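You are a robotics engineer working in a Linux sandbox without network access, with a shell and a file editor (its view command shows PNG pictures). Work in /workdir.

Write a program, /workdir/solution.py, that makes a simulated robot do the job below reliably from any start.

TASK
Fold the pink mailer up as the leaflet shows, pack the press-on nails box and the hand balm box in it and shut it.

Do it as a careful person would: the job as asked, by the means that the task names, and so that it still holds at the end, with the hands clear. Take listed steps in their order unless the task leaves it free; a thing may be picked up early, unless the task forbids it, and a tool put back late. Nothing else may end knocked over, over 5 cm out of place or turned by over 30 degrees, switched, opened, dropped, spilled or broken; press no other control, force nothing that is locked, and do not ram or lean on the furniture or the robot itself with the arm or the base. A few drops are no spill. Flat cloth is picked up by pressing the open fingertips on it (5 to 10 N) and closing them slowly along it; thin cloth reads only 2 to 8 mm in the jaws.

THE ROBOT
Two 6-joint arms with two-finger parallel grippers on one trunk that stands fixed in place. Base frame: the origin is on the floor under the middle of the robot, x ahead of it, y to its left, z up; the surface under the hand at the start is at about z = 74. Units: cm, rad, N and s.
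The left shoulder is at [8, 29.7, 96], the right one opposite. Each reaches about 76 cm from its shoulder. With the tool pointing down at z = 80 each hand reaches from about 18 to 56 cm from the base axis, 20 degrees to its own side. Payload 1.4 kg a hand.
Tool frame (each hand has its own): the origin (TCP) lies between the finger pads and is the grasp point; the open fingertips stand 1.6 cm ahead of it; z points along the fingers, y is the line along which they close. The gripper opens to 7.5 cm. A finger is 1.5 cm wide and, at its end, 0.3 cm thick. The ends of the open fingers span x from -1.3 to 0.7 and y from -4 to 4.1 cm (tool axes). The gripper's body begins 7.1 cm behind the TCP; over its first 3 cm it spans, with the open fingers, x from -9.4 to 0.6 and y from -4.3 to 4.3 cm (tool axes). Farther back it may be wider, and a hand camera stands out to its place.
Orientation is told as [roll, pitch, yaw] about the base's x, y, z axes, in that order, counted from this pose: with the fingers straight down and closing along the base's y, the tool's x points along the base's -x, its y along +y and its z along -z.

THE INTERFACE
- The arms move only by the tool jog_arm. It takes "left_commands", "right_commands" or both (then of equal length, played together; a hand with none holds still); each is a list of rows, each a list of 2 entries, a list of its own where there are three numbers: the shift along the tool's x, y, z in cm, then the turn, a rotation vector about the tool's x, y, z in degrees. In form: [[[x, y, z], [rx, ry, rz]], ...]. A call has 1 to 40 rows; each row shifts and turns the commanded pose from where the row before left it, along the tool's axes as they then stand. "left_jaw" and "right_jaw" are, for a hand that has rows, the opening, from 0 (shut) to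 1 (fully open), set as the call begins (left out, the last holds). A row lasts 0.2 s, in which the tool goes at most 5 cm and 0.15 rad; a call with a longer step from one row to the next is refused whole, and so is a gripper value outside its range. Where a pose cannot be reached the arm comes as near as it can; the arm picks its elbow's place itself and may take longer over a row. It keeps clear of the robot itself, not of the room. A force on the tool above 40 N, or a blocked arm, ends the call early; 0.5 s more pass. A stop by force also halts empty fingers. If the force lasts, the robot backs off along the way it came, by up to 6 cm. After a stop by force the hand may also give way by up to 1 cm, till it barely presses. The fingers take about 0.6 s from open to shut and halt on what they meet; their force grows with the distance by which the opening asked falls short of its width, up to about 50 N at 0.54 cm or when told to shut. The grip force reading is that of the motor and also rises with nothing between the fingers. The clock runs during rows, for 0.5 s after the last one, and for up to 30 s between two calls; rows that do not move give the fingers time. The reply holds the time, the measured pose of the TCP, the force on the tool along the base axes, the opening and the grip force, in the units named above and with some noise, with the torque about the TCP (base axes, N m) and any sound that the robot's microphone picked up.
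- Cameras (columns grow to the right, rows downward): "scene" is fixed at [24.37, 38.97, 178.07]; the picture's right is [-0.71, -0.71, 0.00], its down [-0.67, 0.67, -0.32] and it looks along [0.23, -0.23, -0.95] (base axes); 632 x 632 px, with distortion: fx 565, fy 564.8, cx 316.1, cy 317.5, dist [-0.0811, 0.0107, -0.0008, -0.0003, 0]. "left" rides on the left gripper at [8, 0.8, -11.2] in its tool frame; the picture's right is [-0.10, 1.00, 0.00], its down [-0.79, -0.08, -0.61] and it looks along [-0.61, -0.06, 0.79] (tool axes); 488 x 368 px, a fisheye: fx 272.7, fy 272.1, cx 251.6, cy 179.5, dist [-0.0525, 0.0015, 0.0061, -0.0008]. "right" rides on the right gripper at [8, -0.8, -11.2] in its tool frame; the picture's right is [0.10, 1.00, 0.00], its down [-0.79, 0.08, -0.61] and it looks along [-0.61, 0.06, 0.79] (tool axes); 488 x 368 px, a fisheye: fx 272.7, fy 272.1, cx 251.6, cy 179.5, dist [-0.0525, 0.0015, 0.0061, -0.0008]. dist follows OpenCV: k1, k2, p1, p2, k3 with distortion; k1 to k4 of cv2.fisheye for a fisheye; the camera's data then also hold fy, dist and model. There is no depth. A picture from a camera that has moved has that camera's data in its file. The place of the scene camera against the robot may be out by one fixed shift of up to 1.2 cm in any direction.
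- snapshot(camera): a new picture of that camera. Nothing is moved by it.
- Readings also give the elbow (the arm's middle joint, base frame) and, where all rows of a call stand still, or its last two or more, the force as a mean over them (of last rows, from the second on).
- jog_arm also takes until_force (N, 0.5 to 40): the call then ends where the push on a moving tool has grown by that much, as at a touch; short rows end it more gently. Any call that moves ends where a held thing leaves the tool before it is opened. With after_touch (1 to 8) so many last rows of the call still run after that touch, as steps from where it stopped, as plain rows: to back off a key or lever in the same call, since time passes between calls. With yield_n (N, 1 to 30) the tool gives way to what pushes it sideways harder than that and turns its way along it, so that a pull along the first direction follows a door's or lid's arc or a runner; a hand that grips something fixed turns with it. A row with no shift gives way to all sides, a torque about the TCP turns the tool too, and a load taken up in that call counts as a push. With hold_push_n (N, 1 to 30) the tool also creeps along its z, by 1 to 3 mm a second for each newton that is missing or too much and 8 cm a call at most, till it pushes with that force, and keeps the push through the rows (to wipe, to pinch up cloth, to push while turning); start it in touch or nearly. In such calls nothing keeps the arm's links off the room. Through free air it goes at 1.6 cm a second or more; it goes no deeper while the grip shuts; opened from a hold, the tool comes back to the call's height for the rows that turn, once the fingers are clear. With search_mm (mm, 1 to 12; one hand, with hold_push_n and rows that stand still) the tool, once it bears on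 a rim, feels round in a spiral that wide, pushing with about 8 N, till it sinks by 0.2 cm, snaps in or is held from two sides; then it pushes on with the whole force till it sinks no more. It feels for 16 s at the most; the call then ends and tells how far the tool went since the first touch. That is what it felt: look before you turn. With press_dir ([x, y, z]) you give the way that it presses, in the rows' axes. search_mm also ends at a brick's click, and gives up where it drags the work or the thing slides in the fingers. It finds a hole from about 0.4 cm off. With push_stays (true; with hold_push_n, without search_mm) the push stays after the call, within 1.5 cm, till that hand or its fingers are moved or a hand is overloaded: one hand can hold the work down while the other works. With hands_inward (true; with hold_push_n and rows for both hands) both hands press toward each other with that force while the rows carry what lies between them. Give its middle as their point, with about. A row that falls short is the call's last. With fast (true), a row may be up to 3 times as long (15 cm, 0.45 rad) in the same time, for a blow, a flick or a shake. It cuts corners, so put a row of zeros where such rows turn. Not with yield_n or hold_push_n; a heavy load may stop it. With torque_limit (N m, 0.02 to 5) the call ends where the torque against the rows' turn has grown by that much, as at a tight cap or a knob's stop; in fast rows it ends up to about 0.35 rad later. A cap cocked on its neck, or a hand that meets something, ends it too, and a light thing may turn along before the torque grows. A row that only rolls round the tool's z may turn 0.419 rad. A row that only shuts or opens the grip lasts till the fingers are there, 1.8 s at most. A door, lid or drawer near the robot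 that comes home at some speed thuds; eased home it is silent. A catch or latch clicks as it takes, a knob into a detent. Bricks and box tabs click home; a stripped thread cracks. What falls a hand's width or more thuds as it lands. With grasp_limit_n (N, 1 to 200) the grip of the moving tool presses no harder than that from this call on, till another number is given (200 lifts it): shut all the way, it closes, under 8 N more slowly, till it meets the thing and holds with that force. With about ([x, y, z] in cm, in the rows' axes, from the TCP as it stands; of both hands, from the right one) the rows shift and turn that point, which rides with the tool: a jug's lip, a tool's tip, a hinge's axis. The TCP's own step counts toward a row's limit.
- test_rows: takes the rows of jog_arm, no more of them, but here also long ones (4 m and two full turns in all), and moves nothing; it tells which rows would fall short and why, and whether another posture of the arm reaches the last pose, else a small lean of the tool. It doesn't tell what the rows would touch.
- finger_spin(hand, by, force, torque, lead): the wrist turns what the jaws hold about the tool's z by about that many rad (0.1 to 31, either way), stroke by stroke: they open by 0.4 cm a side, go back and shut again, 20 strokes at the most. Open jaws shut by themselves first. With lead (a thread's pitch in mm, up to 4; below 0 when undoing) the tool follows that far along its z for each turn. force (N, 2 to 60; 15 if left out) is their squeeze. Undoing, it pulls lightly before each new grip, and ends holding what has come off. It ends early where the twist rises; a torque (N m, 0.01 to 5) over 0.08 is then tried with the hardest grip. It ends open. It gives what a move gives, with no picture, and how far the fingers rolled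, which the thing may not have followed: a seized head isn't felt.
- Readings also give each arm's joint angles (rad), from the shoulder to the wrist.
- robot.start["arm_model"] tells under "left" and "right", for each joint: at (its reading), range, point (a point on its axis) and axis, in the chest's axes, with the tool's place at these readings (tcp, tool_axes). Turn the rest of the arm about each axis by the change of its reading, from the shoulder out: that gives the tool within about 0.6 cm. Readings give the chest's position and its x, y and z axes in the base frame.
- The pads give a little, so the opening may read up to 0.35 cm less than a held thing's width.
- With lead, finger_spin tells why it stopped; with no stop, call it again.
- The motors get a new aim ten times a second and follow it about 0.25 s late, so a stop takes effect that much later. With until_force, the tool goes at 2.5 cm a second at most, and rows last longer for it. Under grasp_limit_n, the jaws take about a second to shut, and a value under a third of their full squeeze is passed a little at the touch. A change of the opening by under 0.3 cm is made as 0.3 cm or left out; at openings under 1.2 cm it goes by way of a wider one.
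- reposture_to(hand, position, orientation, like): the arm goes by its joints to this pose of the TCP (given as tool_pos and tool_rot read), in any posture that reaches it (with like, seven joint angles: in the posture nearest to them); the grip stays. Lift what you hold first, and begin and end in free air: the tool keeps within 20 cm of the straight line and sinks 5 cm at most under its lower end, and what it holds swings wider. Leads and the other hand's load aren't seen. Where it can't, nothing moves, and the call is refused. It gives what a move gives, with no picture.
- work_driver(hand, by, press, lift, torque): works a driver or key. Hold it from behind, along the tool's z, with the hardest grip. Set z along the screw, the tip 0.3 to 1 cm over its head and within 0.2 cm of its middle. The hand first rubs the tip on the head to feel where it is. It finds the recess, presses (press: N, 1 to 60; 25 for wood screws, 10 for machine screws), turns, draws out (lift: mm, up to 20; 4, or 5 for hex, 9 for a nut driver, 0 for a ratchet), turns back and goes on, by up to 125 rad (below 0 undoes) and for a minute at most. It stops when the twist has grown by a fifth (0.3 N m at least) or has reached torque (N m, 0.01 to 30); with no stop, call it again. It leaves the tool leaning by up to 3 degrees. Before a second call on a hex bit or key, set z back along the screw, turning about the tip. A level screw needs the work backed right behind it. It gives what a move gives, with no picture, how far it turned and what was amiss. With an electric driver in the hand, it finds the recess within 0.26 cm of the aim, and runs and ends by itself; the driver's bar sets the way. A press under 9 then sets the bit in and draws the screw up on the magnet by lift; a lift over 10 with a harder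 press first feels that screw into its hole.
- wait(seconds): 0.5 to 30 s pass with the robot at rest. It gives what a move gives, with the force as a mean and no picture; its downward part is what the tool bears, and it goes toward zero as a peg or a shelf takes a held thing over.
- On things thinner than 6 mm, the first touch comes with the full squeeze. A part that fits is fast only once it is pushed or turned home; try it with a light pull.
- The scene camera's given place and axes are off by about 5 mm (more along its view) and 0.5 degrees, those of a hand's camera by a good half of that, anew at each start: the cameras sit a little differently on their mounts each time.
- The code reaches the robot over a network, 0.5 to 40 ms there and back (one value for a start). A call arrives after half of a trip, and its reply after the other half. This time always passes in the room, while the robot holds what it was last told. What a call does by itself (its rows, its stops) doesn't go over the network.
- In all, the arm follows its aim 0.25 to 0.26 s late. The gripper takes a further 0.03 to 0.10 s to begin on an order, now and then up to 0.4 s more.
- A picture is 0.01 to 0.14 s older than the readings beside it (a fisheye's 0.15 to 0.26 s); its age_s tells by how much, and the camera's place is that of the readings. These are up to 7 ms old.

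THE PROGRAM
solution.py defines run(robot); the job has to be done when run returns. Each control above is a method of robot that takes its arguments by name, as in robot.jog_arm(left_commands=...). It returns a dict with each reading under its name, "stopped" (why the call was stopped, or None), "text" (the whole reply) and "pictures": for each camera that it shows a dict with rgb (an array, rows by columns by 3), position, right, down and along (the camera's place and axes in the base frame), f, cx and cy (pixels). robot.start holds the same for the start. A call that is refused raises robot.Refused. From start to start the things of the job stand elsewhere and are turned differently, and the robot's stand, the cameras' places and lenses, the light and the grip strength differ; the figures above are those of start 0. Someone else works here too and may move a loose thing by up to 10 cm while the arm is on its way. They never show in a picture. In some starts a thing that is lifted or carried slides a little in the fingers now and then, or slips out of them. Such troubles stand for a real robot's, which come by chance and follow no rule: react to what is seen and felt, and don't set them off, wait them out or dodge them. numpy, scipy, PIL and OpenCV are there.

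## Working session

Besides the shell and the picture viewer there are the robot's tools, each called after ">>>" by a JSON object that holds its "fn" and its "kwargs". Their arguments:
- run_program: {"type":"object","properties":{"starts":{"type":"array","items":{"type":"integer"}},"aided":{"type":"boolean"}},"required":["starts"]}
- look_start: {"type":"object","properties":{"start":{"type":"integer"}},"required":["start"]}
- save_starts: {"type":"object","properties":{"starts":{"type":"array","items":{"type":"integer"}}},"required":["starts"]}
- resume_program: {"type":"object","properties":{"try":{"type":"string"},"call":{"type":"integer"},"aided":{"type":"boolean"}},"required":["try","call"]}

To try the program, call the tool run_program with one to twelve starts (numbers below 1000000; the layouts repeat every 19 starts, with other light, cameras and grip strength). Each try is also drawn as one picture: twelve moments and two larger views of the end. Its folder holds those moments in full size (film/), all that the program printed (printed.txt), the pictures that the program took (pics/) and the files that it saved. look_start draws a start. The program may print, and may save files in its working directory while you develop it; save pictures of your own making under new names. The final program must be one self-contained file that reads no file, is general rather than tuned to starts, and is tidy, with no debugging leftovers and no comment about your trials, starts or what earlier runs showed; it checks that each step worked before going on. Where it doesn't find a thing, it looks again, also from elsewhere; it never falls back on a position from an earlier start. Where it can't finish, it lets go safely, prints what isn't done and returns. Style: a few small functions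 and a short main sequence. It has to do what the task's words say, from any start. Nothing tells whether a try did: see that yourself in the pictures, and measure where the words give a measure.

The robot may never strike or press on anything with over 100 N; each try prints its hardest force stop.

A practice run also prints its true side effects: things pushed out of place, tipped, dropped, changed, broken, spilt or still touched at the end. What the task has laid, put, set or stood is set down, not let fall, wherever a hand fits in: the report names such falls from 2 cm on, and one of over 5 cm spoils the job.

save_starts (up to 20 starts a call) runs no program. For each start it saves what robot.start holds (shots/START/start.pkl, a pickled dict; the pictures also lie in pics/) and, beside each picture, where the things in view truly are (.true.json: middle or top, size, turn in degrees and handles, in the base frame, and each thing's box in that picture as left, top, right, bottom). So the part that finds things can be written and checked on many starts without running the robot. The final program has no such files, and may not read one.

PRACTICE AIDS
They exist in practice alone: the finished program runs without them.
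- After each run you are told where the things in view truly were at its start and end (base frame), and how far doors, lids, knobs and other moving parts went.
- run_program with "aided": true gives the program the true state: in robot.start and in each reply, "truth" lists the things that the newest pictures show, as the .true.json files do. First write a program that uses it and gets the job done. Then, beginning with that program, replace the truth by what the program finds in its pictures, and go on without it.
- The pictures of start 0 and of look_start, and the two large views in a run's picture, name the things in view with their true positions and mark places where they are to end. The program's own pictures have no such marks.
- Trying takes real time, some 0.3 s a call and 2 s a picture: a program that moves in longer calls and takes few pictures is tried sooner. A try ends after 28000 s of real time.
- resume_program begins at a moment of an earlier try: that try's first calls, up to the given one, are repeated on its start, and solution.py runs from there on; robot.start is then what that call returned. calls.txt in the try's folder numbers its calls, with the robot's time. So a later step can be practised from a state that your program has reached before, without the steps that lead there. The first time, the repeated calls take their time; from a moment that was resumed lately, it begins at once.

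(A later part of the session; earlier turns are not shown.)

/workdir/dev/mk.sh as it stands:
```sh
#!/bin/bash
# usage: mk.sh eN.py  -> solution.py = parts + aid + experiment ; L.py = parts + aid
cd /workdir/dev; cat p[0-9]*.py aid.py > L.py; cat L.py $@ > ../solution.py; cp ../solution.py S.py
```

```bash
cd /workdir/dev && cat p8_pack.py p9_shut.py aid.py e7.py e8.py; cat ../o3.sh
```

```text
# ---------------------------------------------------------------- packing

BOX_HEIGHT, BOARD = 1.7, 0.8


class Box:
    """One of the cartons: its looks and where it lies."""

    def __init__(self, name, colour, length, width):
        self.name, self.colour, self.length, self.width = name, colour, length, width
        self.edge = along_outline(np.array([(1, 1), (-1, 1), (-1, -1), (1, -1)]) * (length / 2, width / 2))
        self.frame = None

    def faces(self, frame):
        return [apply(frame, self.edge + z * Z) for z in np.linspace(0, BOX_HEIGHT, 4)]


def support(job, view, place):
    """The height of what a carton lies on at a place: the mailer's contents, the board or the table."""
    if (np.abs(apply(inv(mailer_frame(job.shape)), (*place, 0))[:2]) < (HALF_LENGTH, HALF_DEPTH)).all():
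        return TABLE + job.filled
    near = norm(GRID[..., :2] - place, axis=2) < 5.5
    wood, grey = (view.from_above(mask)[near].sum() for mask in (view.masks["wood"], view.masks["grey"] & ~view.masks["black"]))
    return TABLE + BOARD * (grey > wood)


def see_box(job, box, camera):
    """Look for a carton within the right hand's reach. True if it was found."""
    view = job.eyes.look(camera)
    patch = view.masks[box.colour] | view.masks["white"]
    blobs = cv2.connectedComponents((distance_to(patch) < 2).astype(np.uint8))[1]
    patch &= np.isin(blobs, blobs[opened(view.masks[box.colour], 3)])
    evidence = view.from_above(patch, TABLE + 2)
    evidence = (evidence - cv2.blur(evidence, (35, 35))) * (norm((GRID - shoulder("right"))[..., :2], axis=2) < 76)
    score, *place = best_match(evidence, lambda yaw: box.faces(flat_pose(0, 0, yaw))[:1], range(0, 180, 5))
    if score < 0.45:
        print("   no", box.name, camera, score)
        return False
    z = support(job, view, place[:2])
    numbers, misses = fit([Outline(view, patch, ~view.masks["black"])],
                          lambda numbers: [(box.faces(flat_pose(*(place + numbers), z)), view.frame)], [1.5, 1.5, 10])
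    box.frame = flat_pose(*(place + numbers), z)
    boxes(job, box, camera, score, misses)
    return (misses < 2.5).sum() > max(25, 0.4 * len(misses))


def grasp_pose(box):
    """The pose that takes a carton across its middle and can also set it down in the mailer; None if out of reach."""
    yaw = turn_vector(box.frame[:3, :3])[2]
    for lean in range(24, 37, 3):
        poses = [pose(axes, box.frame[:3, 3] + 0.25 * Z - axes @ TIP) for axes in (leaning(lean, yaw), leaning(lean, yaw + 180))]
        best = max(poses, key=lambda T: joint_room("right", raised(T, 3)))
        if joint_room("right", raised(best, 3)) > 6:
            return best


def hover_pose(box):
    grasp = grasp_pose(box)
    return reaching("right", box.frame[:3, 3] + 9 * Z, 15) if grasp is None else grasp @ pose(p=-9 * Z)


def find_box(job, box):
    """Find a carton and bring the right hand over it for a close look."""
    for spot in (None, (22, -45), (40, -30), (45, -10)):
        if spot:
            job.travel({"right": reaching("right", (*spot, TABLE + 18), 30)}, {"right": OPEN})
        seen = see_box(job, box, "scene") or see_box(job, box, "right")
        for _ in range(4 * seen):
            before = box.frame
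            job.travel({"right": hover_pose(box)}, {"right": OPEN})
            job.arms.wait(0.5)
            if not see_box(job, box, "right"):
                break
            if norm((box.frame - before)[:2, 3]) < 2.5:
                return
    raise Trouble(f"the {box.name} was not found")


def turn_box(job, box):
    """Hook one end of a far carton and pull it round, so that the carton points more toward the shoulder."""
    ends = [apply(box.frame, (end * (box.length / 2 - 1.2), 0, 0.8)) for end in (1, -1)]
    end = min(ends, key=lambda point: norm(point - shoulder("right")))
    out = box.frame[:3, 1] * np.sign(box.frame[:3, 1] @ (end - shoulder("right")))
    behind, pulled = (reaching("right", end + out * (box.width / 2 + step), 25) for step in (2.2, -3))
    job.travel({"right": raised(behind, 4)}, {"right": 0})
    job.go("right", [raised(behind, 1), behind, pulled, between(pulled, behind, 0.2), raised(between(pulled, behind, 0.2), 4)], speed=6)


def holding(job, box):
    return abs(job.arms.opening("right") - box.width) < 0.7


def bring_box(job, box):
    """Take a carton and set it down in the middle of the mailer, unless it is lost on the way."""
    def over(u, height):
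        return job.tip(leaning(lean, 0), (u, -0.25 - 2 * (height > 8), height))

    grasp = grasp_pose(box)
    lean = np.degrees(np.arccos(-grasp[2, 2]))
    job.go("right", [raised(grasp, 3), raised(grasp, 1), raised(grasp, 0.4), grasp], speed=10)
    job.go("right", [], 0, hold=2, grasp_limit_n=7.9)
    show(job.arms, "right", f"gripped {job.arms.squeeze('right')}")
    for path in ([raised(grasp, 3), raised(grasp @ pose(p=-5 * Z), 4), over(23, 9)], None):
        if not holding(job, box):
            return
        if path is None:
            job.track(["scene", "left"])
        job.go("right", path or [over(0, 9)])
    if holding(job, box):
        job.go("right", [over(0, 6)] + landing("right", over(0, job.filled + 0.25), 1), speed=8)
        show(job.arms, "right", f"down {job.arms.squeeze('right')}")
        job.release("right", box.width + 0.6)
        job.go("right", [over(0, 6), over(0, 10)], speed=10)


def packed(job, box):
    corners = apply(inv(mailer_frame(job.shape)) @ box.frame, box.edge)
    return (np.abs(corners[:, :2] - (0, 0.5)) < (7.6, 5.3)).all()


def pack(job, box):
    for _ in range(8):
        job.travel({"right": job.lookout("right", 6)}, {"right": OPEN})
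        find_box(job, box); mark(job, "found")
        if grasp_pose(box) is None:
            turn_box(job, box)
            continue
        bring_box(job, box)
        job.go("right", [], OPEN, hold=2, grasp_limit_n=200)
        job.track(CAMERAS)
        if see_box(job, box, "right") and packed(job, box):
            job.filled += BOX_HEIGHT
            return
    raise Trouble(f"the {box.name} is not packed")


def pack_boxes(job):
    job.watch("left")
    pack(job, Box("press-on nails box", "purple", 9.5, 5.2)); mark(job, "nails")
    pack(job, Box("hand balm box", "green", 10.0, 4.0))
    job.inspect(); mark(job, "packed")


# ---------------------------------------------------------------- shutting

def bend_tuck(job):
    """Take the tuck flap from the right and twist it over, leaning the lid back to spare the wrist."""
    def at(angle):
        axes = aim((-cos(22), -sin(22), 0), -Y)
        lid = np.interp(angle, (30, 102), (job.shape["lid"], -25))
        return panel_frames({**job.shape, "lid": lid, "tuck": angle})["tuck"] @ pose(axes, (5.2, 2.6, 0) - axes @ TIP)

    job.travel({"right": at(0) @ pose(p=-10 * Z)}, {"right": 6})
    job.go("right", [at(0)])
    job.go("right", [], 0, hold=3)
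    state(job.arms, f"gripped {job.arms.opening('right')}", ("right",))
    job.go("right", [at(angle) for angle in range(0, 103, 17)])
    job.arms.wait(3.5)
    state(job.arms, f"twisted", ("right",))
    job.go("right", [at(angle) for angle in (80, 65, 50)])
    job.go("right", [at(50), at(50), at(50) @ pose(p=-10 * Z)], 3)
    job.shape["tuck"] = 52


def fold_lid_flaps(job):
    for hand in HANDS:
        hold_front(job, OTHER[hand], 2.5, 12)
        swing_flap(job, hand, hand + " wing", (1.5, 2.6), 56, -50, 3.5)
        if hand == "right":
            bend_tuck(job)
        job.release(OTHER[hand], 3)
        print(job.inspect("lid", "tuck", hand + " wing")); mark(job, "wing")


def close_lid(job):
    """Lower a forked hand over tuck and lid until the tuck is bent under, swing both down and press the lid home."""
    def fork(v, z, pitch, press=3, side=0.0):
        return pushing("left", job.tip(turn(X, pitch) @ leaning(15, 180), (0, v, z), side), -press * Z, TIP + side * Y)

    job.go("right", [job.lookout("right", 6)])
    job.go("left", [raised(job.arms.where("left"), 12), fork(6.5, 23, 0, 0), fork(6.5, 20.5, 0, 0)], 6)
    job.go("left", [fork(6.5, 19.3, 0, 0), fork(2.2, 12.7, -10)], speed=6)
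    trace(job, "left", TIP)
    job.go("left", [fork(1.6, 10.3, -20)], 5.2, speed=6)
    trace(job, "left", TIP)
    for station in ((0.5, 9.9, -11), (-0.2, 8.7, -2), (-0.9, 7.6, 11), (-1.9, 6.05, 25)):
        job.go("left", [fork(*station)], 4.4, speed=6)
        trace(job, "left", TIP, f"{station}")
    radius = norm(apply(inv(mailer_frame(job.shape)) @ job.arms.where("left"), TIP + 2.2 * Y) - (0, HALF_DEPTH, 6))
    for lid, pitch, gap, press in ((76, 15, 5.2, 3), (80, 5, 6.2, 3), (91, -4, 6.2, 4), (91, -4, 6.2, 9)):
        job.go("left", [fork(HALF_DEPTH - radius * sin(lid), 6.1 + radius * cos(lid), pitch, press, gap / 2)], gap, speed=6)
        trace(job, "left", TIP + gap / 2 * Y, f"{lid} {radius}")
    job.arms.wait(3.5)
    job.shape.update(lid=90, tuck=90)
    job.go("left", [job.arms.where("left"), raised(job.arms.where("left"), 10)], speed=6)

import builtins, pickle, copy, sys, traceback
OUT = open("out.txt", "w") if "robot_dev" not in sys.modules else sys.stdout
def print(*a, **k):
    builtins.print(*a, file=OUT, flush=True, **k)
np.set_printoptions(precision=2, suppress=True, linewidth=200)
SHORT = {"front wall": "F", "back wall": "B", "right outer wall": "Ro", "left outer wall": "Lo", "right wall top": "Rt", "left wall top": "Lt",
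         "right inner wall": "Ri", "left inner wall": "Li", "right front ear": "RF", "left front ear": "LF", "right back ear": "RB", "left back ear": "LB",
         "lid": "lid", "left lid wing": "Lw", "right lid wing": "Rw", "tuck flap": "T"}
def truth(r):
    ang, M, info = {}, None, None
    for t in r.get("truth") or []:
        if t["name"] == "pink mailer":
            M = flat_pose(*t["centre"][:2], t["yaw"]); info = (t["centre"], t["yaw"], t["tilt"])
        elif "now" in t:
            ang[SHORT[t["name"][12:]]] = t["now"]
    return M, ang, info
class Spy:
    """Logs every call with its reply."""
    def __init__(self, robot):
        self._robot, self.log, self.start, self.Refused, self.arms, self.tag, self.extra = robot, [], robot.start, robot.Refused, None, "", None
    def __getattr__(self, name):
        def call(**kw):
            f = sys._getframe(1); names = []
            while f and f.f_code.co_name != "run":
                names.append(f.f_code.co_name); f = f.f_back
            r = getattr(self._robot, name)(**kw)
            a = self.arms
            st = copy.deepcopy({k: v for k, v in vars(a).items() if k not in ("robot", "reply", "heard")}) if a else None
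            self.log.append(dict(tag=self.tag or ">".join([n for n in names[::-1] if n[0] != "<"][:3]), name=name, r=r, arms=st, extra=copy.deepcopy(self.extra()) if self.extra else None))
            if r.get("stopped") or "out of reach" in r.get("text", ""):
                print("!! call", len(self.log), r.get("stopped"), [(k, r[k]) for k in r if "reach" in k])
            for line in r.get("text", "").split("\n"):
                if any(w in line for w in ("click", "sound", "hear", "thud")): print("   SOUND at call", len(self.log), line)
            return r
        return call
    def save(self):
        pickle.dump(self.log, open("log.pkl", "wb"))
def begin(robot, run=None, n=0):
    spy = Spy(robot)
    if run:
        old = pickle.load(open(f"/workdir/runs/{run}/log.pkl", "rb"))[:n]
        spy.start = [e["r"] for e in old if "left_tool_pos" in e["r"]][-1]
        spy.log = [dict(e, r={k: v for k, v in e["r"].items() if k != "pictures"}) for e in old]
    spy.arms = g = Arms(spy)
    if run: vars(g).update(copy.deepcopy(old[-1]["arms"]))
    return g
def state(g, tag, cams=("scene",)):
    A = {}; M = I = None
    g.robot.tag = tag
    for c in cams:
        m, ang, info = truth(g.robot.snapshot(camera=c)); A.update(ang)
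        if m is not None: M, I = m, info
    g.robot.tag = ""
    print("##", len(g.robot.log), f"t={g.reply['time_s']}", tag, I, " ".join(f"{k}={A[k]:.0f}" for k in SHORT.values() if k in A and abs(A[k]) > 0.6))
    return M, A
def show(g, s, tag=""):
    M, C = g.where(s), g.goal[s]
    print("  ", len(g.robot.log), tag, s[0], "goal", C[:3, 3].round(1), "err", (M[:3, 3] - C[:3, 3]).round(2), "dq", (inverse(s, M) - inverse(s, C)).round(1), "F", g.reply[s + "_ft_force"], "w", g.opening(s))
def begin(robot, run=None, n=0):
    spy = Spy(robot)
    if run:
        old = pickle.load(open(f"/workdir/runs/{run}/log.pkl", "rb"))
        spy.start = pickle.load(open(f"/workdir/runs/{run}/start.pkl", "rb"))
    pickle.dump(spy.start, open("start.pkl", "wb"))
    job = Job(spy); spy.arms = job.arms
    spy.extra = lambda: ({k: v for k, v in vars(job).items() if k not in ("arms", "eyes")}, {k: v for k, v in vars(job.eyes).items() if k not in ("arms", "robot")})
    if run:
        spy.log = [dict(e, r={k: v for k, v in e["r"].items() if k != "pictures"}) for e in old[:n]]
        job.arms.reply = [e["r"] for e in old[:n] if "left_tool_pos" in e["r"]][-1]
        vars(job.arms).update(copy.deepcopy(old[n - 1]["arms"]))
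        vars(job).update(old[n - 1]["extra"][0]); vars(job.eyes).update(old[n - 1]["extra"][1])
    return job
def mark(job, tag):
    """A point to resume from."""
    spy = job.arms.robot
    spy.log[-1]["extra"] = copy.deepcopy(spy.extra()); spy.log[-1]["arms"] = copy.deepcopy({k: v for k, v in vars(job.arms).items() if k not in ("robot", "reply", "heard")})
    A = {}; I = None
    for e in spy.log[::-1]:
        if e["name"] != "snapshot":
            if A: break
            continue
        _, ang, info = truth(e["r"]); A = {**ang, **A}; I = I or info
    print("@@", len(spy.log), f"t={job.arms.reply['time_s']}", tag, "| est", " ".join(f"{job.shape[k]:.1f}" for k in PLACE), " ".join(f"{k}={job.shape[NAME[k]]:.0f}" for k in A if abs(job.shape[NAME[k]] - A[k]) > 8 or k == "B" and A[k] > 1), "| true", I, " ".join(f"{k}={A[k]:.0f}" for k in SHORT.values() if k in A and abs(A[k]) > 0.6))
NAME={"F":"front","B":"back","lid":"lid","T":"tuck"}
for c_,s_ in (("L","left"),("R","right")):
    NAME.update({c_+"o":s_+" outer",c_+"t":s_+" rim",c_+"i":s_+" inner",c_+"F":s_+" front ear",c_+"B":s_+" back ear",c_+"w":s_+" wing"})
def felt(g, h, tip=TIP):
    q = inverse(h, g.where(h))
    tau = np.radians(inverse(h, g.sent[h]) - inverse(h, g.read_pose(h)) - JOINT_LAG * g.drive[h] + JOINT_SAG) * JOINT_STIFFNESS
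    J = np.array([(apply(forward(h, q + dq), tip) - apply(forward(h, q - dq), tip)) / np.radians(200) for dq in np.eye(6)])
    wgt = 1 / (JOINT_LAG * JOINT_STIFFNESS)
    return np.linalg.lstsq(J * wgt[:, None], tau * wgt, rcond=None)[0]
def probe(job, h, c, panel, tag=""):
    g = job.arms; W = g.where(h); f = c.finger * [1, g.opening(h) / 2 / abs(c.finger[1]), 1]
    _, A, I = truth(g.robot.snapshot(camera=h))
    print("  ", len(g.robot.log), h[0], panel, tag, "out", (apply(inv(c.frame) @ W, f) + Z * CARD / 2)[1:], "in", (apply(inv(c.frame) @ W, f * [1, -1, 1]) + Z * CARD / 2)[1:], "F", (c.frame[:3, :3].T @ felt(g, h, f)).round(0)[1:],
          "w", g.opening(h), g.reply[h + "_finger_force"], [v for k, v in A.items() if NAME[k] == panel], I and I[0][:2])
TRACE = True
def trace(job, h, tip=TIP, tag=""):
    if not TRACE and "lead" in tag: return
    g = job.arms; _, A, I = truth(g.robot.snapshot(camera=h)); old = getattr(g.robot, "_last", None) if "_last" in vars(g.robot) else {}
    print("    .", len(g.robot.log), h[0], apply(inv(mailer_frame(job.shape)) @ g.where(h), tip).round(1), tag, " ".join(f"{k}={v:.0f}" for k, v in A.items() if abs(v - old.get(k, 0)) > 1.5), I and (*I[0], *I[1:]) if I and I != old.get("I") else "")
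    g.robot._last = {**old, **{k: v for k, v in A.items() if abs(v - old.get(k, 0)) > 1.5}, "I": I or old.get("I")}
def boxes(job, box, camera, score, misses):
    t = [t for t in job.arms.robot.log[-1]["r"].get("truth") or [] if t["name"] == box.name]
    print("   box", len(job.arms.robot.log), camera, box.colour, f"{score:.2f} {(misses < 2.5).mean():.2f}", box.frame[:3, 3].round(1), round(turn_vector(box.frame[:3, :3])[2]) % 180, "| true", t and (t[0]["centre"], t[0]["yaw"] % 180, t[0]["tilt"]))


TRACE = False
FOLDS = dict(front=90, left_front_ear=100, right_front_ear=100, left_back_ear=100, right_back_ear=100, left_inner=12, right_inner=12)
def steps(job):
    raise_back(job)
    more(job)
def more(job):
    fold_sides(job)
def rest(job):
    seat_tabs(job, "left")
    job.go("left", [job.arms.where("left")], 0, grasp_limit_n=200)
    job.release("right", 3.5)
    fold_side(job, "right")
    job.watch("left")
    carry(job, "right", (34, 15, -88))
    job.release("right", 3.5)
    print(job.inspect("back")); mark(job, "tray")


def run(robot):
    job = begin(robot, "058_start10", 300)
    try:
        rest(job)
    except Trouble as e:
        print("TROUBLE", e)
    finally:
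        job.arms.robot.save()


TRACE = False
def steps(job):
    lift_all(job)
    fold_front(job)
    fold_ears(job)
    raise_back(job); mark(job, 'held')
    fold_sides(job)


def run(robot):
    job = begin(robot)
    try:
        set_out_blank(job)
        steps(job)
        pack_boxes(job)
        fold_lid_flaps(job)
        close_lid(job)
        print(job.inspect()); mark(job, "shut")
    except Exception:
        print(traceback.format_exc()[-600:])
    finally:
        job.arms.robot.save()
#!/bin/bash
# o3.sh RUN_startS [grep -E pattern] [width]
for d in runs/$1; do echo "== $d"; sed -e 's/left /l/g; s/right /r/g; s/front ear/FE/g; s/back ear/BE/g; s/  */ /g; s/, 74\.[12]\]/]/; s/hand out of reach, approached as far as the arm can//; s/; the commanded pose is now the measured one//; s/ (the readings are from after the stop)//' $d/out.txt | grep -E "${2:-.}" | cut -c1-${3:-200}; done
```

```bash
cd /workdir/dev && ./mk.sh e7.py && cat chk.py | head -80
```

```text
from dry import *
job=check(S.steps, "v" in sys.argv, **getattr(S,"FOLDS",{}))
n=[int(a) for a in sys.argv[1:] if a.isdigit()]
if n: draw([job.arms.robot.trace[k-1] for k in n])
```

>>> {"fn": "resume_program", "kwargs": {"try": "058_start10", "call": 300, "aided": true}}

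```text
start 10: the program ran to its end; ended at 446 s after 130 calls; force stops 1, the hardest at 51 N; side effects: order box left side is still touched; order box left inner is still touched; picture: runs/059_start10/film.png
truly, at the start (base frame, cm): pink mailer middle [23.1, 21.4, 74.1], turned -75.0 degrees; press-on nails box middle [42.0, -9.3, 75.6], turned -92.0 degrees; pink mailer inside top [23.5, 21.5, 74.3], turned -75.0 degrees; hand balm box middle [51.3, -9.6, 75.6], turned -92.0 degrees; pink mailer back wall middle [31.3, 23.7, 74.1], turned to -0.0 degrees (shut 90.0, open 0.0); pink mailer lid middle [39.4, 25.9, 74.1], turned to -0.0 degrees (shut 90.0, open 0.0); pink mailer right back ear middle [34.2, 12.5, 74.1], turned to 0.0 degrees (shut 90.0, open 0.0); pink mailer right lid wing middle [42.2, 15.9, 74.1], turned to 0.0 degrees (shut 90.0, open 0.0); pink mailer right outer wall middle [26.3, 9.6, 74.1], turned to -0.0 degrees (shut 90.0, open 0.0); pink mailer left back ear middle [28.2, 34.7, 74.1], turned to 0.0 degrees (shut 90.0, open 0.0); guest towel middle [23.6, -39.0, 76.1], its own corners [[19.2, -34.2, 74.3], [25.2, -40.5, 74.6], [31.5, -49.0, 74.6], [28.8, -28.4, 74.5]], 35% lying open; pink mailer left lid wing middle [36.8, 35.9, 74.1], turned to 0.0 degrees (shut 90.0, open 0.0); pink mailer tuck flap middle [47.2, 28.0, 74.1], turned to -0.0 degrees (shut 90.0, open 0.0); pink mailer right wall top middle [27.2, 6.5, 74.1], turned to 0.0 degrees (shut 90.0, open 0.0); pink mailer left outer wall middle [19.8, 33.2, 74.1], turned to -0.0 degrees (shut 90.0, open 0.0); pink mailer front wall middle [14.9, 19.1, 74.1], turned to 0.0 degrees (shut 90.0, open 0.0)
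truly, at the end (base frame, cm): pink mailer middle [38.1, 22.0, 74.2], turned -87.0 degrees; press-on nails box middle [42.0, -9.2, 75.6], turned -92.0 degrees; hand balm box middle [51.3, -9.6, 75.6], turned -92.0 degrees; pink mailer left front ear middle [34.5, 30.9, 76.9], turned to 89.6 degrees (shut 90.0, open 0.0); pink mailer left inner wall middle [37.7, 30.7, 77.2], turned to 99.6 degrees (shut 90.0, open 0.0); pink mailer left outer wall middle [37.6, 31.4, 77.1], turned to 90.0 degrees (shut 90.0, open 0.0); pink mailer left wall top middle [37.7, 31.0, 80.0], turned to 80.8 degrees (shut 90.0, open 0.0); pink mailer left back ear middle [40.8, 31.2, 77.0], turned to 89.6 degrees (shut 90.0, open 0.0); pink mailer front wall middle [32.5, 21.7, 77.0], turned to 90.1 degrees (shut 90.0, open 0.0); pink mailer right wall top middle [38.8, 8.0, 78.0], turned to 21.6 degrees (shut 90.0, open 0.0); pink mailer right inner wall middle [38.8, 7.9, 81.1], turned to 33.7 degrees (shut 90.0, open 0.0); pink mailer left lid wing middle [43.5, 32.7, 85.5], turned to 0.0 degrees (shut 90.0, open 0.0); pink mailer right outer wall middle [38.7, 10.4, 75.9], turned to 37.8 degrees (shut 90.0, open 0.0); pink mailer back wall middle [43.8, 22.3, 77.1], turned to 89.2 degrees (shut 90.0, open 0.0); order board middle [46.5, -9.4, 74.4], turned -92.0 degrees; pink mailer right front ear middle [35.4, 13.3, 76.9], turned to 99.6 degrees (shut 90.0, open 0.0)
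truly, parts that move: pink mailer back wall turns from 90 (shut) to 0 (open) degrees: -0 at the start, -0 to 90.9 on the way, 89.2 at the end; pink mailer lid turns from 90 (shut) to 0 (open) degrees: -0 at the start, -1.4 to -0 on the way, -1.3 at the end; pink mailer right back ear turns from 90 (shut) to 0 (open) degrees: 0 at the start, 0 to 110 on the way, 100 at the end; pink mailer right lid wing turns from 90 (shut) to 0 (open) degrees: 0 at the start, 0 to 0.2 on the way, 0.1 at the end; pink mailer right outer wall turns from 90 (shut) to 0 (open) degrees: -0 at the start, -0 to 91.1 on the way, 37.8 at the end; pink mailer left back ear turns from 90 (shut) to 0 (open) degrees: 0 at the start, 0 to 108 on the way, 89.6 at the end; pink mailer left lid wing turns from 90 (shut) to 0 (open) degrees: 0 at the start, 0 to 0 on the way, 0 at the end; pink mailer tuck flap turns from 90 (shut) to 0 (open) degrees: -0 at the start, -0.9 to -0 on the way, -0.9 at the end
```

```bash
cd /workdir && ./o3.sh '059*' . 220
```

```text
== runs/059_start10
 . 303 l [-7.5 -0.8 2.3] full 56.2 1.89 LF=90 Li=80 Lo=90 Lt=84 RF=92 RB=92 LB=90 F=90 Ri=15 B=91 (37.0, 21.1, 74.1, -87.0, 0)
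 . 305 l [-7.4 -0.7 2.3] pinched 12.9 1.93 (37.0, 21.1, 74.2, -87.0, 0)
 . 307 l [-7.5 -0.9 2.2] drawn 12.1 1.93 [0.6, 2.2, 9.7] (37.0, 21.1, 74.1, -87.0, 0)
 . 309 l [-7.5 -1. 2.1] drawn 12.7 1.93 [-1.7, 2.2, 16.1] 
!! call 310 None [('l', "row 2 (row 2: the arm would meet the robot's body; short by 0.3 cm and 0.017 rad)")]
 . 312 l [-7.5 -0.7 2.2] drawn 12.0 1.93 [1.5, 1.5, 2.9] 
 . 317 l [-7.8 -2. 1.5] full 56.2 0.84 Li=112 Lt=68 (37.0, 21.0, 74.2, -86.0, 0)
 . 319 l [-7.8 -2. 1.5] pinched 17.2 0.88 (37.0, 21.0, 74.1, -86.0, 0)
 . 321 l [-7.8 -2.2 1.4] drawn 18.6 0.91 [-2.9, 0.9, 17.1] Li=111 Lt=70 
!! call 322 None [('l', "row 1 (row 1: the arm would meet the robot's body; short by 0.4 cm and 0.017 rad)")]
 . 324 l [-7.9 -1.9 1.4] drawn 17.0 0.91 [-2.5, 0.2, 3.9] Li=104 Lt=76 
!! call 325 None [('l', "row 4 (row 4: the arm would meet the robot's body; short by 0.5 cm and 0.017 rad)")]
 . 327 l [-7.9 -2. 1.4] drawn 16.2 0.91 [-3.1, -0.1, 3.2] 
 . 332 l [-7.9 -2.4 1.6] full 56.1 0.88 Li=102 Lt=78 (37.0, 21.0, 74.2, -86.0, 0)
 . 334 l [-7.9 -2.4 1.6] pinched 9.2 0.94 (37.0, 21.0, 74.1, -86.0, 0)
 . 336 l [-8. -2.5 1.6] drawn 9.4 0.94 [1.8, -1.2, 9.1] 
 SOUND at call 337 heard: click, click
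 . 338 l [-7.9 -2.5 1.5] drawn 9.3 0.94 [1.4, -0.9, 12.2] Li=100 Lt=80 
0.921146953405018
@@ 352 t=381.6 side | est 38.4 20.6 -88.5 Li=90 Lt=90 B=90 | true ([38.0, 21.1], -88.0, 0) F=90 B=90 Lo=90 Rt=2 Lt=80 Ri=15 Li=100 RF=92 LF=90 lid=-1
 . 365 r [23.4 -0.2 3.9] before Rt=3 Ro=36 (38.0, 21.1, 74.2, -88.0, 0)
 . 367 r [11.8 -0.3 4.4] near Rt=5 Ri=17 Ro=77 
 . 369 r [10. -0. 4.6] 50 Rt=10 Ro=91 RF=96 RB=96 (38.0, 21.3, 74.2, -88.0, 0)
 . 371 r [9.8 0.4 5.2] 35 Rt=12 RF=109 RB=109 (38.2, 21.7, 74.1, -87.0, 0)
 . 373 r [10.2 0.3 5.9] 18 (38.2, 21.7, 74.1, -86.0, 0)
 . 375 r [10.3 0.3 6.8] 0 Rt=14 (38.2, 21.8, 74.1, -86.0, 0)
 . 378 r [9.6 0.6 6.7] 3.6 (38.2, 21.9, 74.1, -86.0, 0)
@@ 378 t=409.8 rolled | est 38.4 20.6 -88.5 Rt=90 Li=90 Ri=90 Lt=90 RF=90 RB=90 B=90 | true ([38.2, 21.9], -86.0, 0) F=90 B=90 Ro=91 Lo=90 Rt=16 Lt=81 Ri=17 Li=100 RF=110 LF=90 RB=110
!! call 380 stopped in row 2 (rhand): the force on the tool passed its limit at 51 N []
 . 381 r [8.5 0.4 5.1] full 0.1 0.0 Rt=6 Ri=16 RF=100 RB=100 (38.3, 21.9, 74.2, -86.0, 0)
 . 383 r [8.6 0.5 5.1] pinched 0.0 0.0 
 . 385 r [8.9 0.2 4.8] drawn 0.1 0.0 [1.9, 2.9, 12.0] Ri=18 Ro=87 
 . 387 r [9.3 0.1 4.6] drawn 0.0 0.0 [-4.1, -6.1, 16.9] Rt=8 Ri=21 Ro=84 
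 . 389 r [14.6 -1.2 0.1] drawn 0.0 0.0 [6.2, 2.5, 11.4] Rt=45 Ri=65 Ro=12 B=89 (38.0, 22.1, 74.2, -88.0, 0)
 . 394 r [16.3 -2.3 1. ] full 43.7 0.0 Rt=22 Ri=34 Ro=38 (38.1, 22.2, 74.1, -87.0, 0)
 . 396 r [16.4 -2.6 0.8] pinched 43.3 0.0 (38.1, 22.2, 74.2, -87.0, 0)
 . 398 r [17. -3.4 -0.1] drawn 42.8 0.0 [-0.7, -2.1, 12.9] (38.1, 22.1, 74.2, -87.0, 0)
 . 400 r [17.1 -3.4 -0.1] drawn 43.3 0.0 [0.7, 1.1, 19.8] 
 . 402 r [17.4 -3.6 -0.4] drawn 43.0 0.0 [-0.3, -0.7, 25.1] 
 . 407 r [18.5 -2. 1. ] full 42.9 0.0 (38.1, 22.1, 74.1, -87.0, 0)
 . 409 r [18.7 -2.2 0.7] pinched 43.3 0.0 
 . 411 r [19.3 -2.9 -0. ] drawn 42.5 0.0 [-0.8, -0.7, 11.2] (38.1, 22.1, 74.2, -87.0, 0)
 . 413 r [19.3 -2.9 -0.1] drawn 42.9 0.0 [-0.5, 0.6, 12.0] 
 . 415 r [19.4 -3. -0.1] drawn 42.6 0.0 [-1.7, -3.0, 16.3] 
 . 420 r [20.3 -2.1 1.2] full 42.8 0.0 (38.1, 22.1, 74.1, -87.0, 0)
 . 422 r [20.5 -2.2 1. ] pinched 43.2 0.0 
 . 424 r [21.3 -3.3 -0.1] drawn 42.9 0.0 [-1.5, -0.3, 13.9] (38.1, 22.1, 74.2, -87.0, 0)
 . 426 r [21.4 -3.4 -0.1] drawn 43.5 0.0 [-0.2, -0.2, 19.6] 
 . 428 r [21.6 -3.8 -0.3] drawn 42.9 0.0 [-0.2, 0.4, 25.9] 
TROUBLE the rwall's tabs would not click home
```

View /workdir/runs/059_start10/film.png

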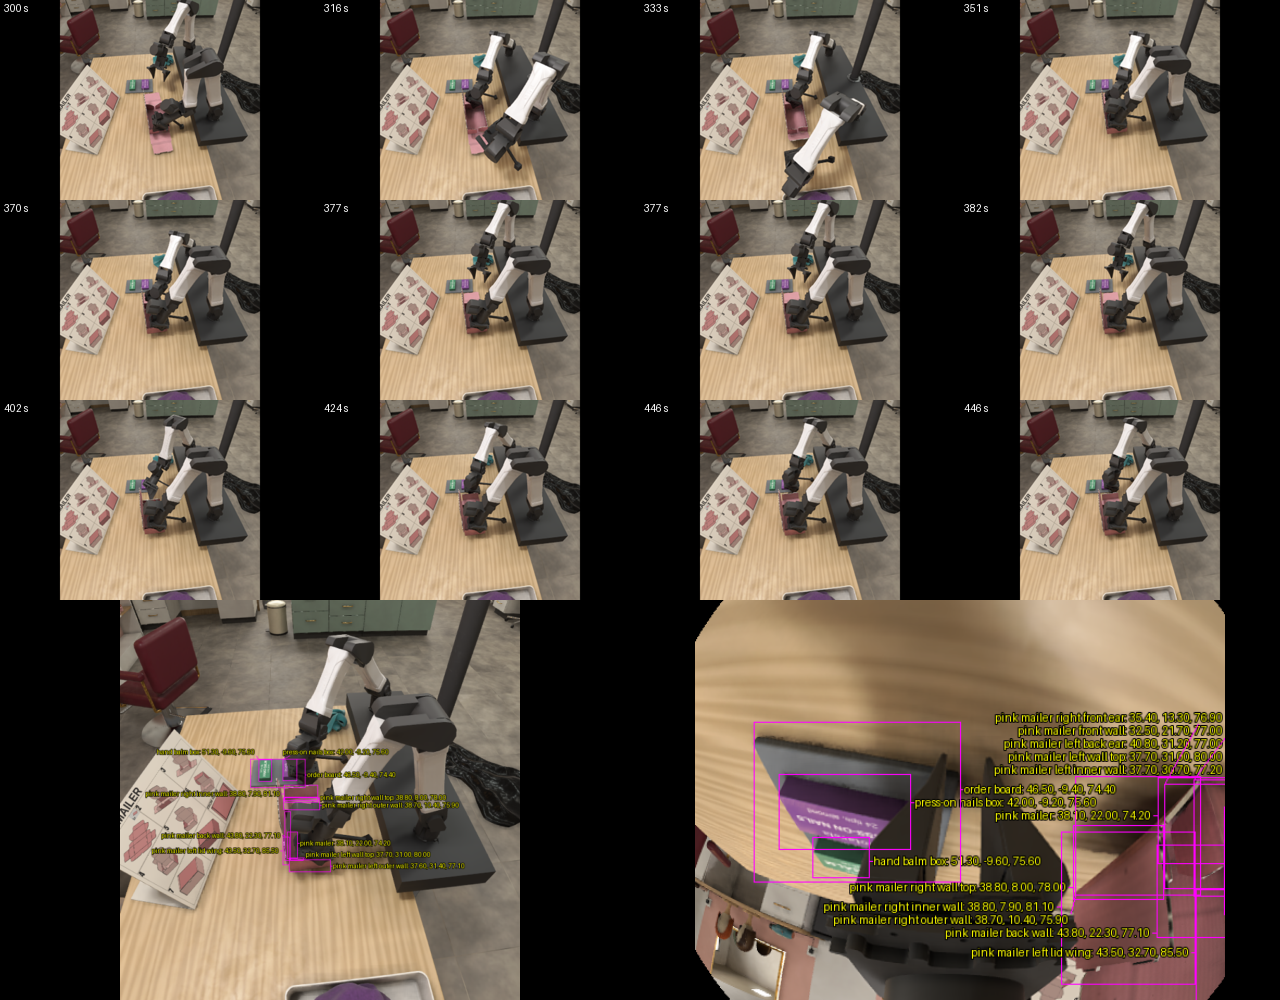

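```bash
cd /workdir/dev && cat ov.py && python3 ov.py 059_start10 3 1 367n 369n 371n 373n 375n 378n
```

```text
"""ov.py RUN cols scale idx... : logged pictures with the estimated model (blue) and hand tips (green)"""
from dv import *
L=load(sys.argv[1]); cols=int(sys.argv[2]); k=float(sys.argv[3]); ims=[]
def logged_view(e):
    c=list(e['r']['pictures'])[0]; v=View(e['r']['pictures'][c]); J,E=e['extra']
    if c=='scene': v.frame=nudged(v.frame,E['scene_error'])
    else: v.frame=forward(c,inverse(c,v.frame@inv(E['mount'][c]))+e['arms']['offset'][c])@pose(p=E['shift'][c])@E['mount'][c]
    return c,v
for a in sys.argv[4:]:
    i=int(a.rstrip('n'))-1; i=next(j for j in range(i,len(L)) if L[j]['name']=='snapshot'); e=L[i]; c,v=logged_view(e)
    nxt=[x for x in L[i:] if x['name']!='snapshot']
    sh=(nxt[0] if nxt else e)['extra'][0]['shape']
    im=overlay(v,[] if a.endswith('n') else mailer_faces(sh,v.frame[:3,3]),k=2 if c=='scene' else 1)
    if c=='scene':
        x,y=(v.pixels(apply(mailer_frame(sh),(0,4,2)))*2).astype(int); x=np.clip(x,244,im.shape[1]-244); y=np.clip(y,184,im.shape[0]-184); im=im[y-184:y+184,x-244:x+244].copy()
    cv2.putText(im,f"{i+1} {c}",(5,18),0,.6,(0,255,255),2); ims.append(cv2.resize(im,(int(488*k),int(368*k)),interpolation=cv2.INTER_AREA))
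grid(ims,cols)
```

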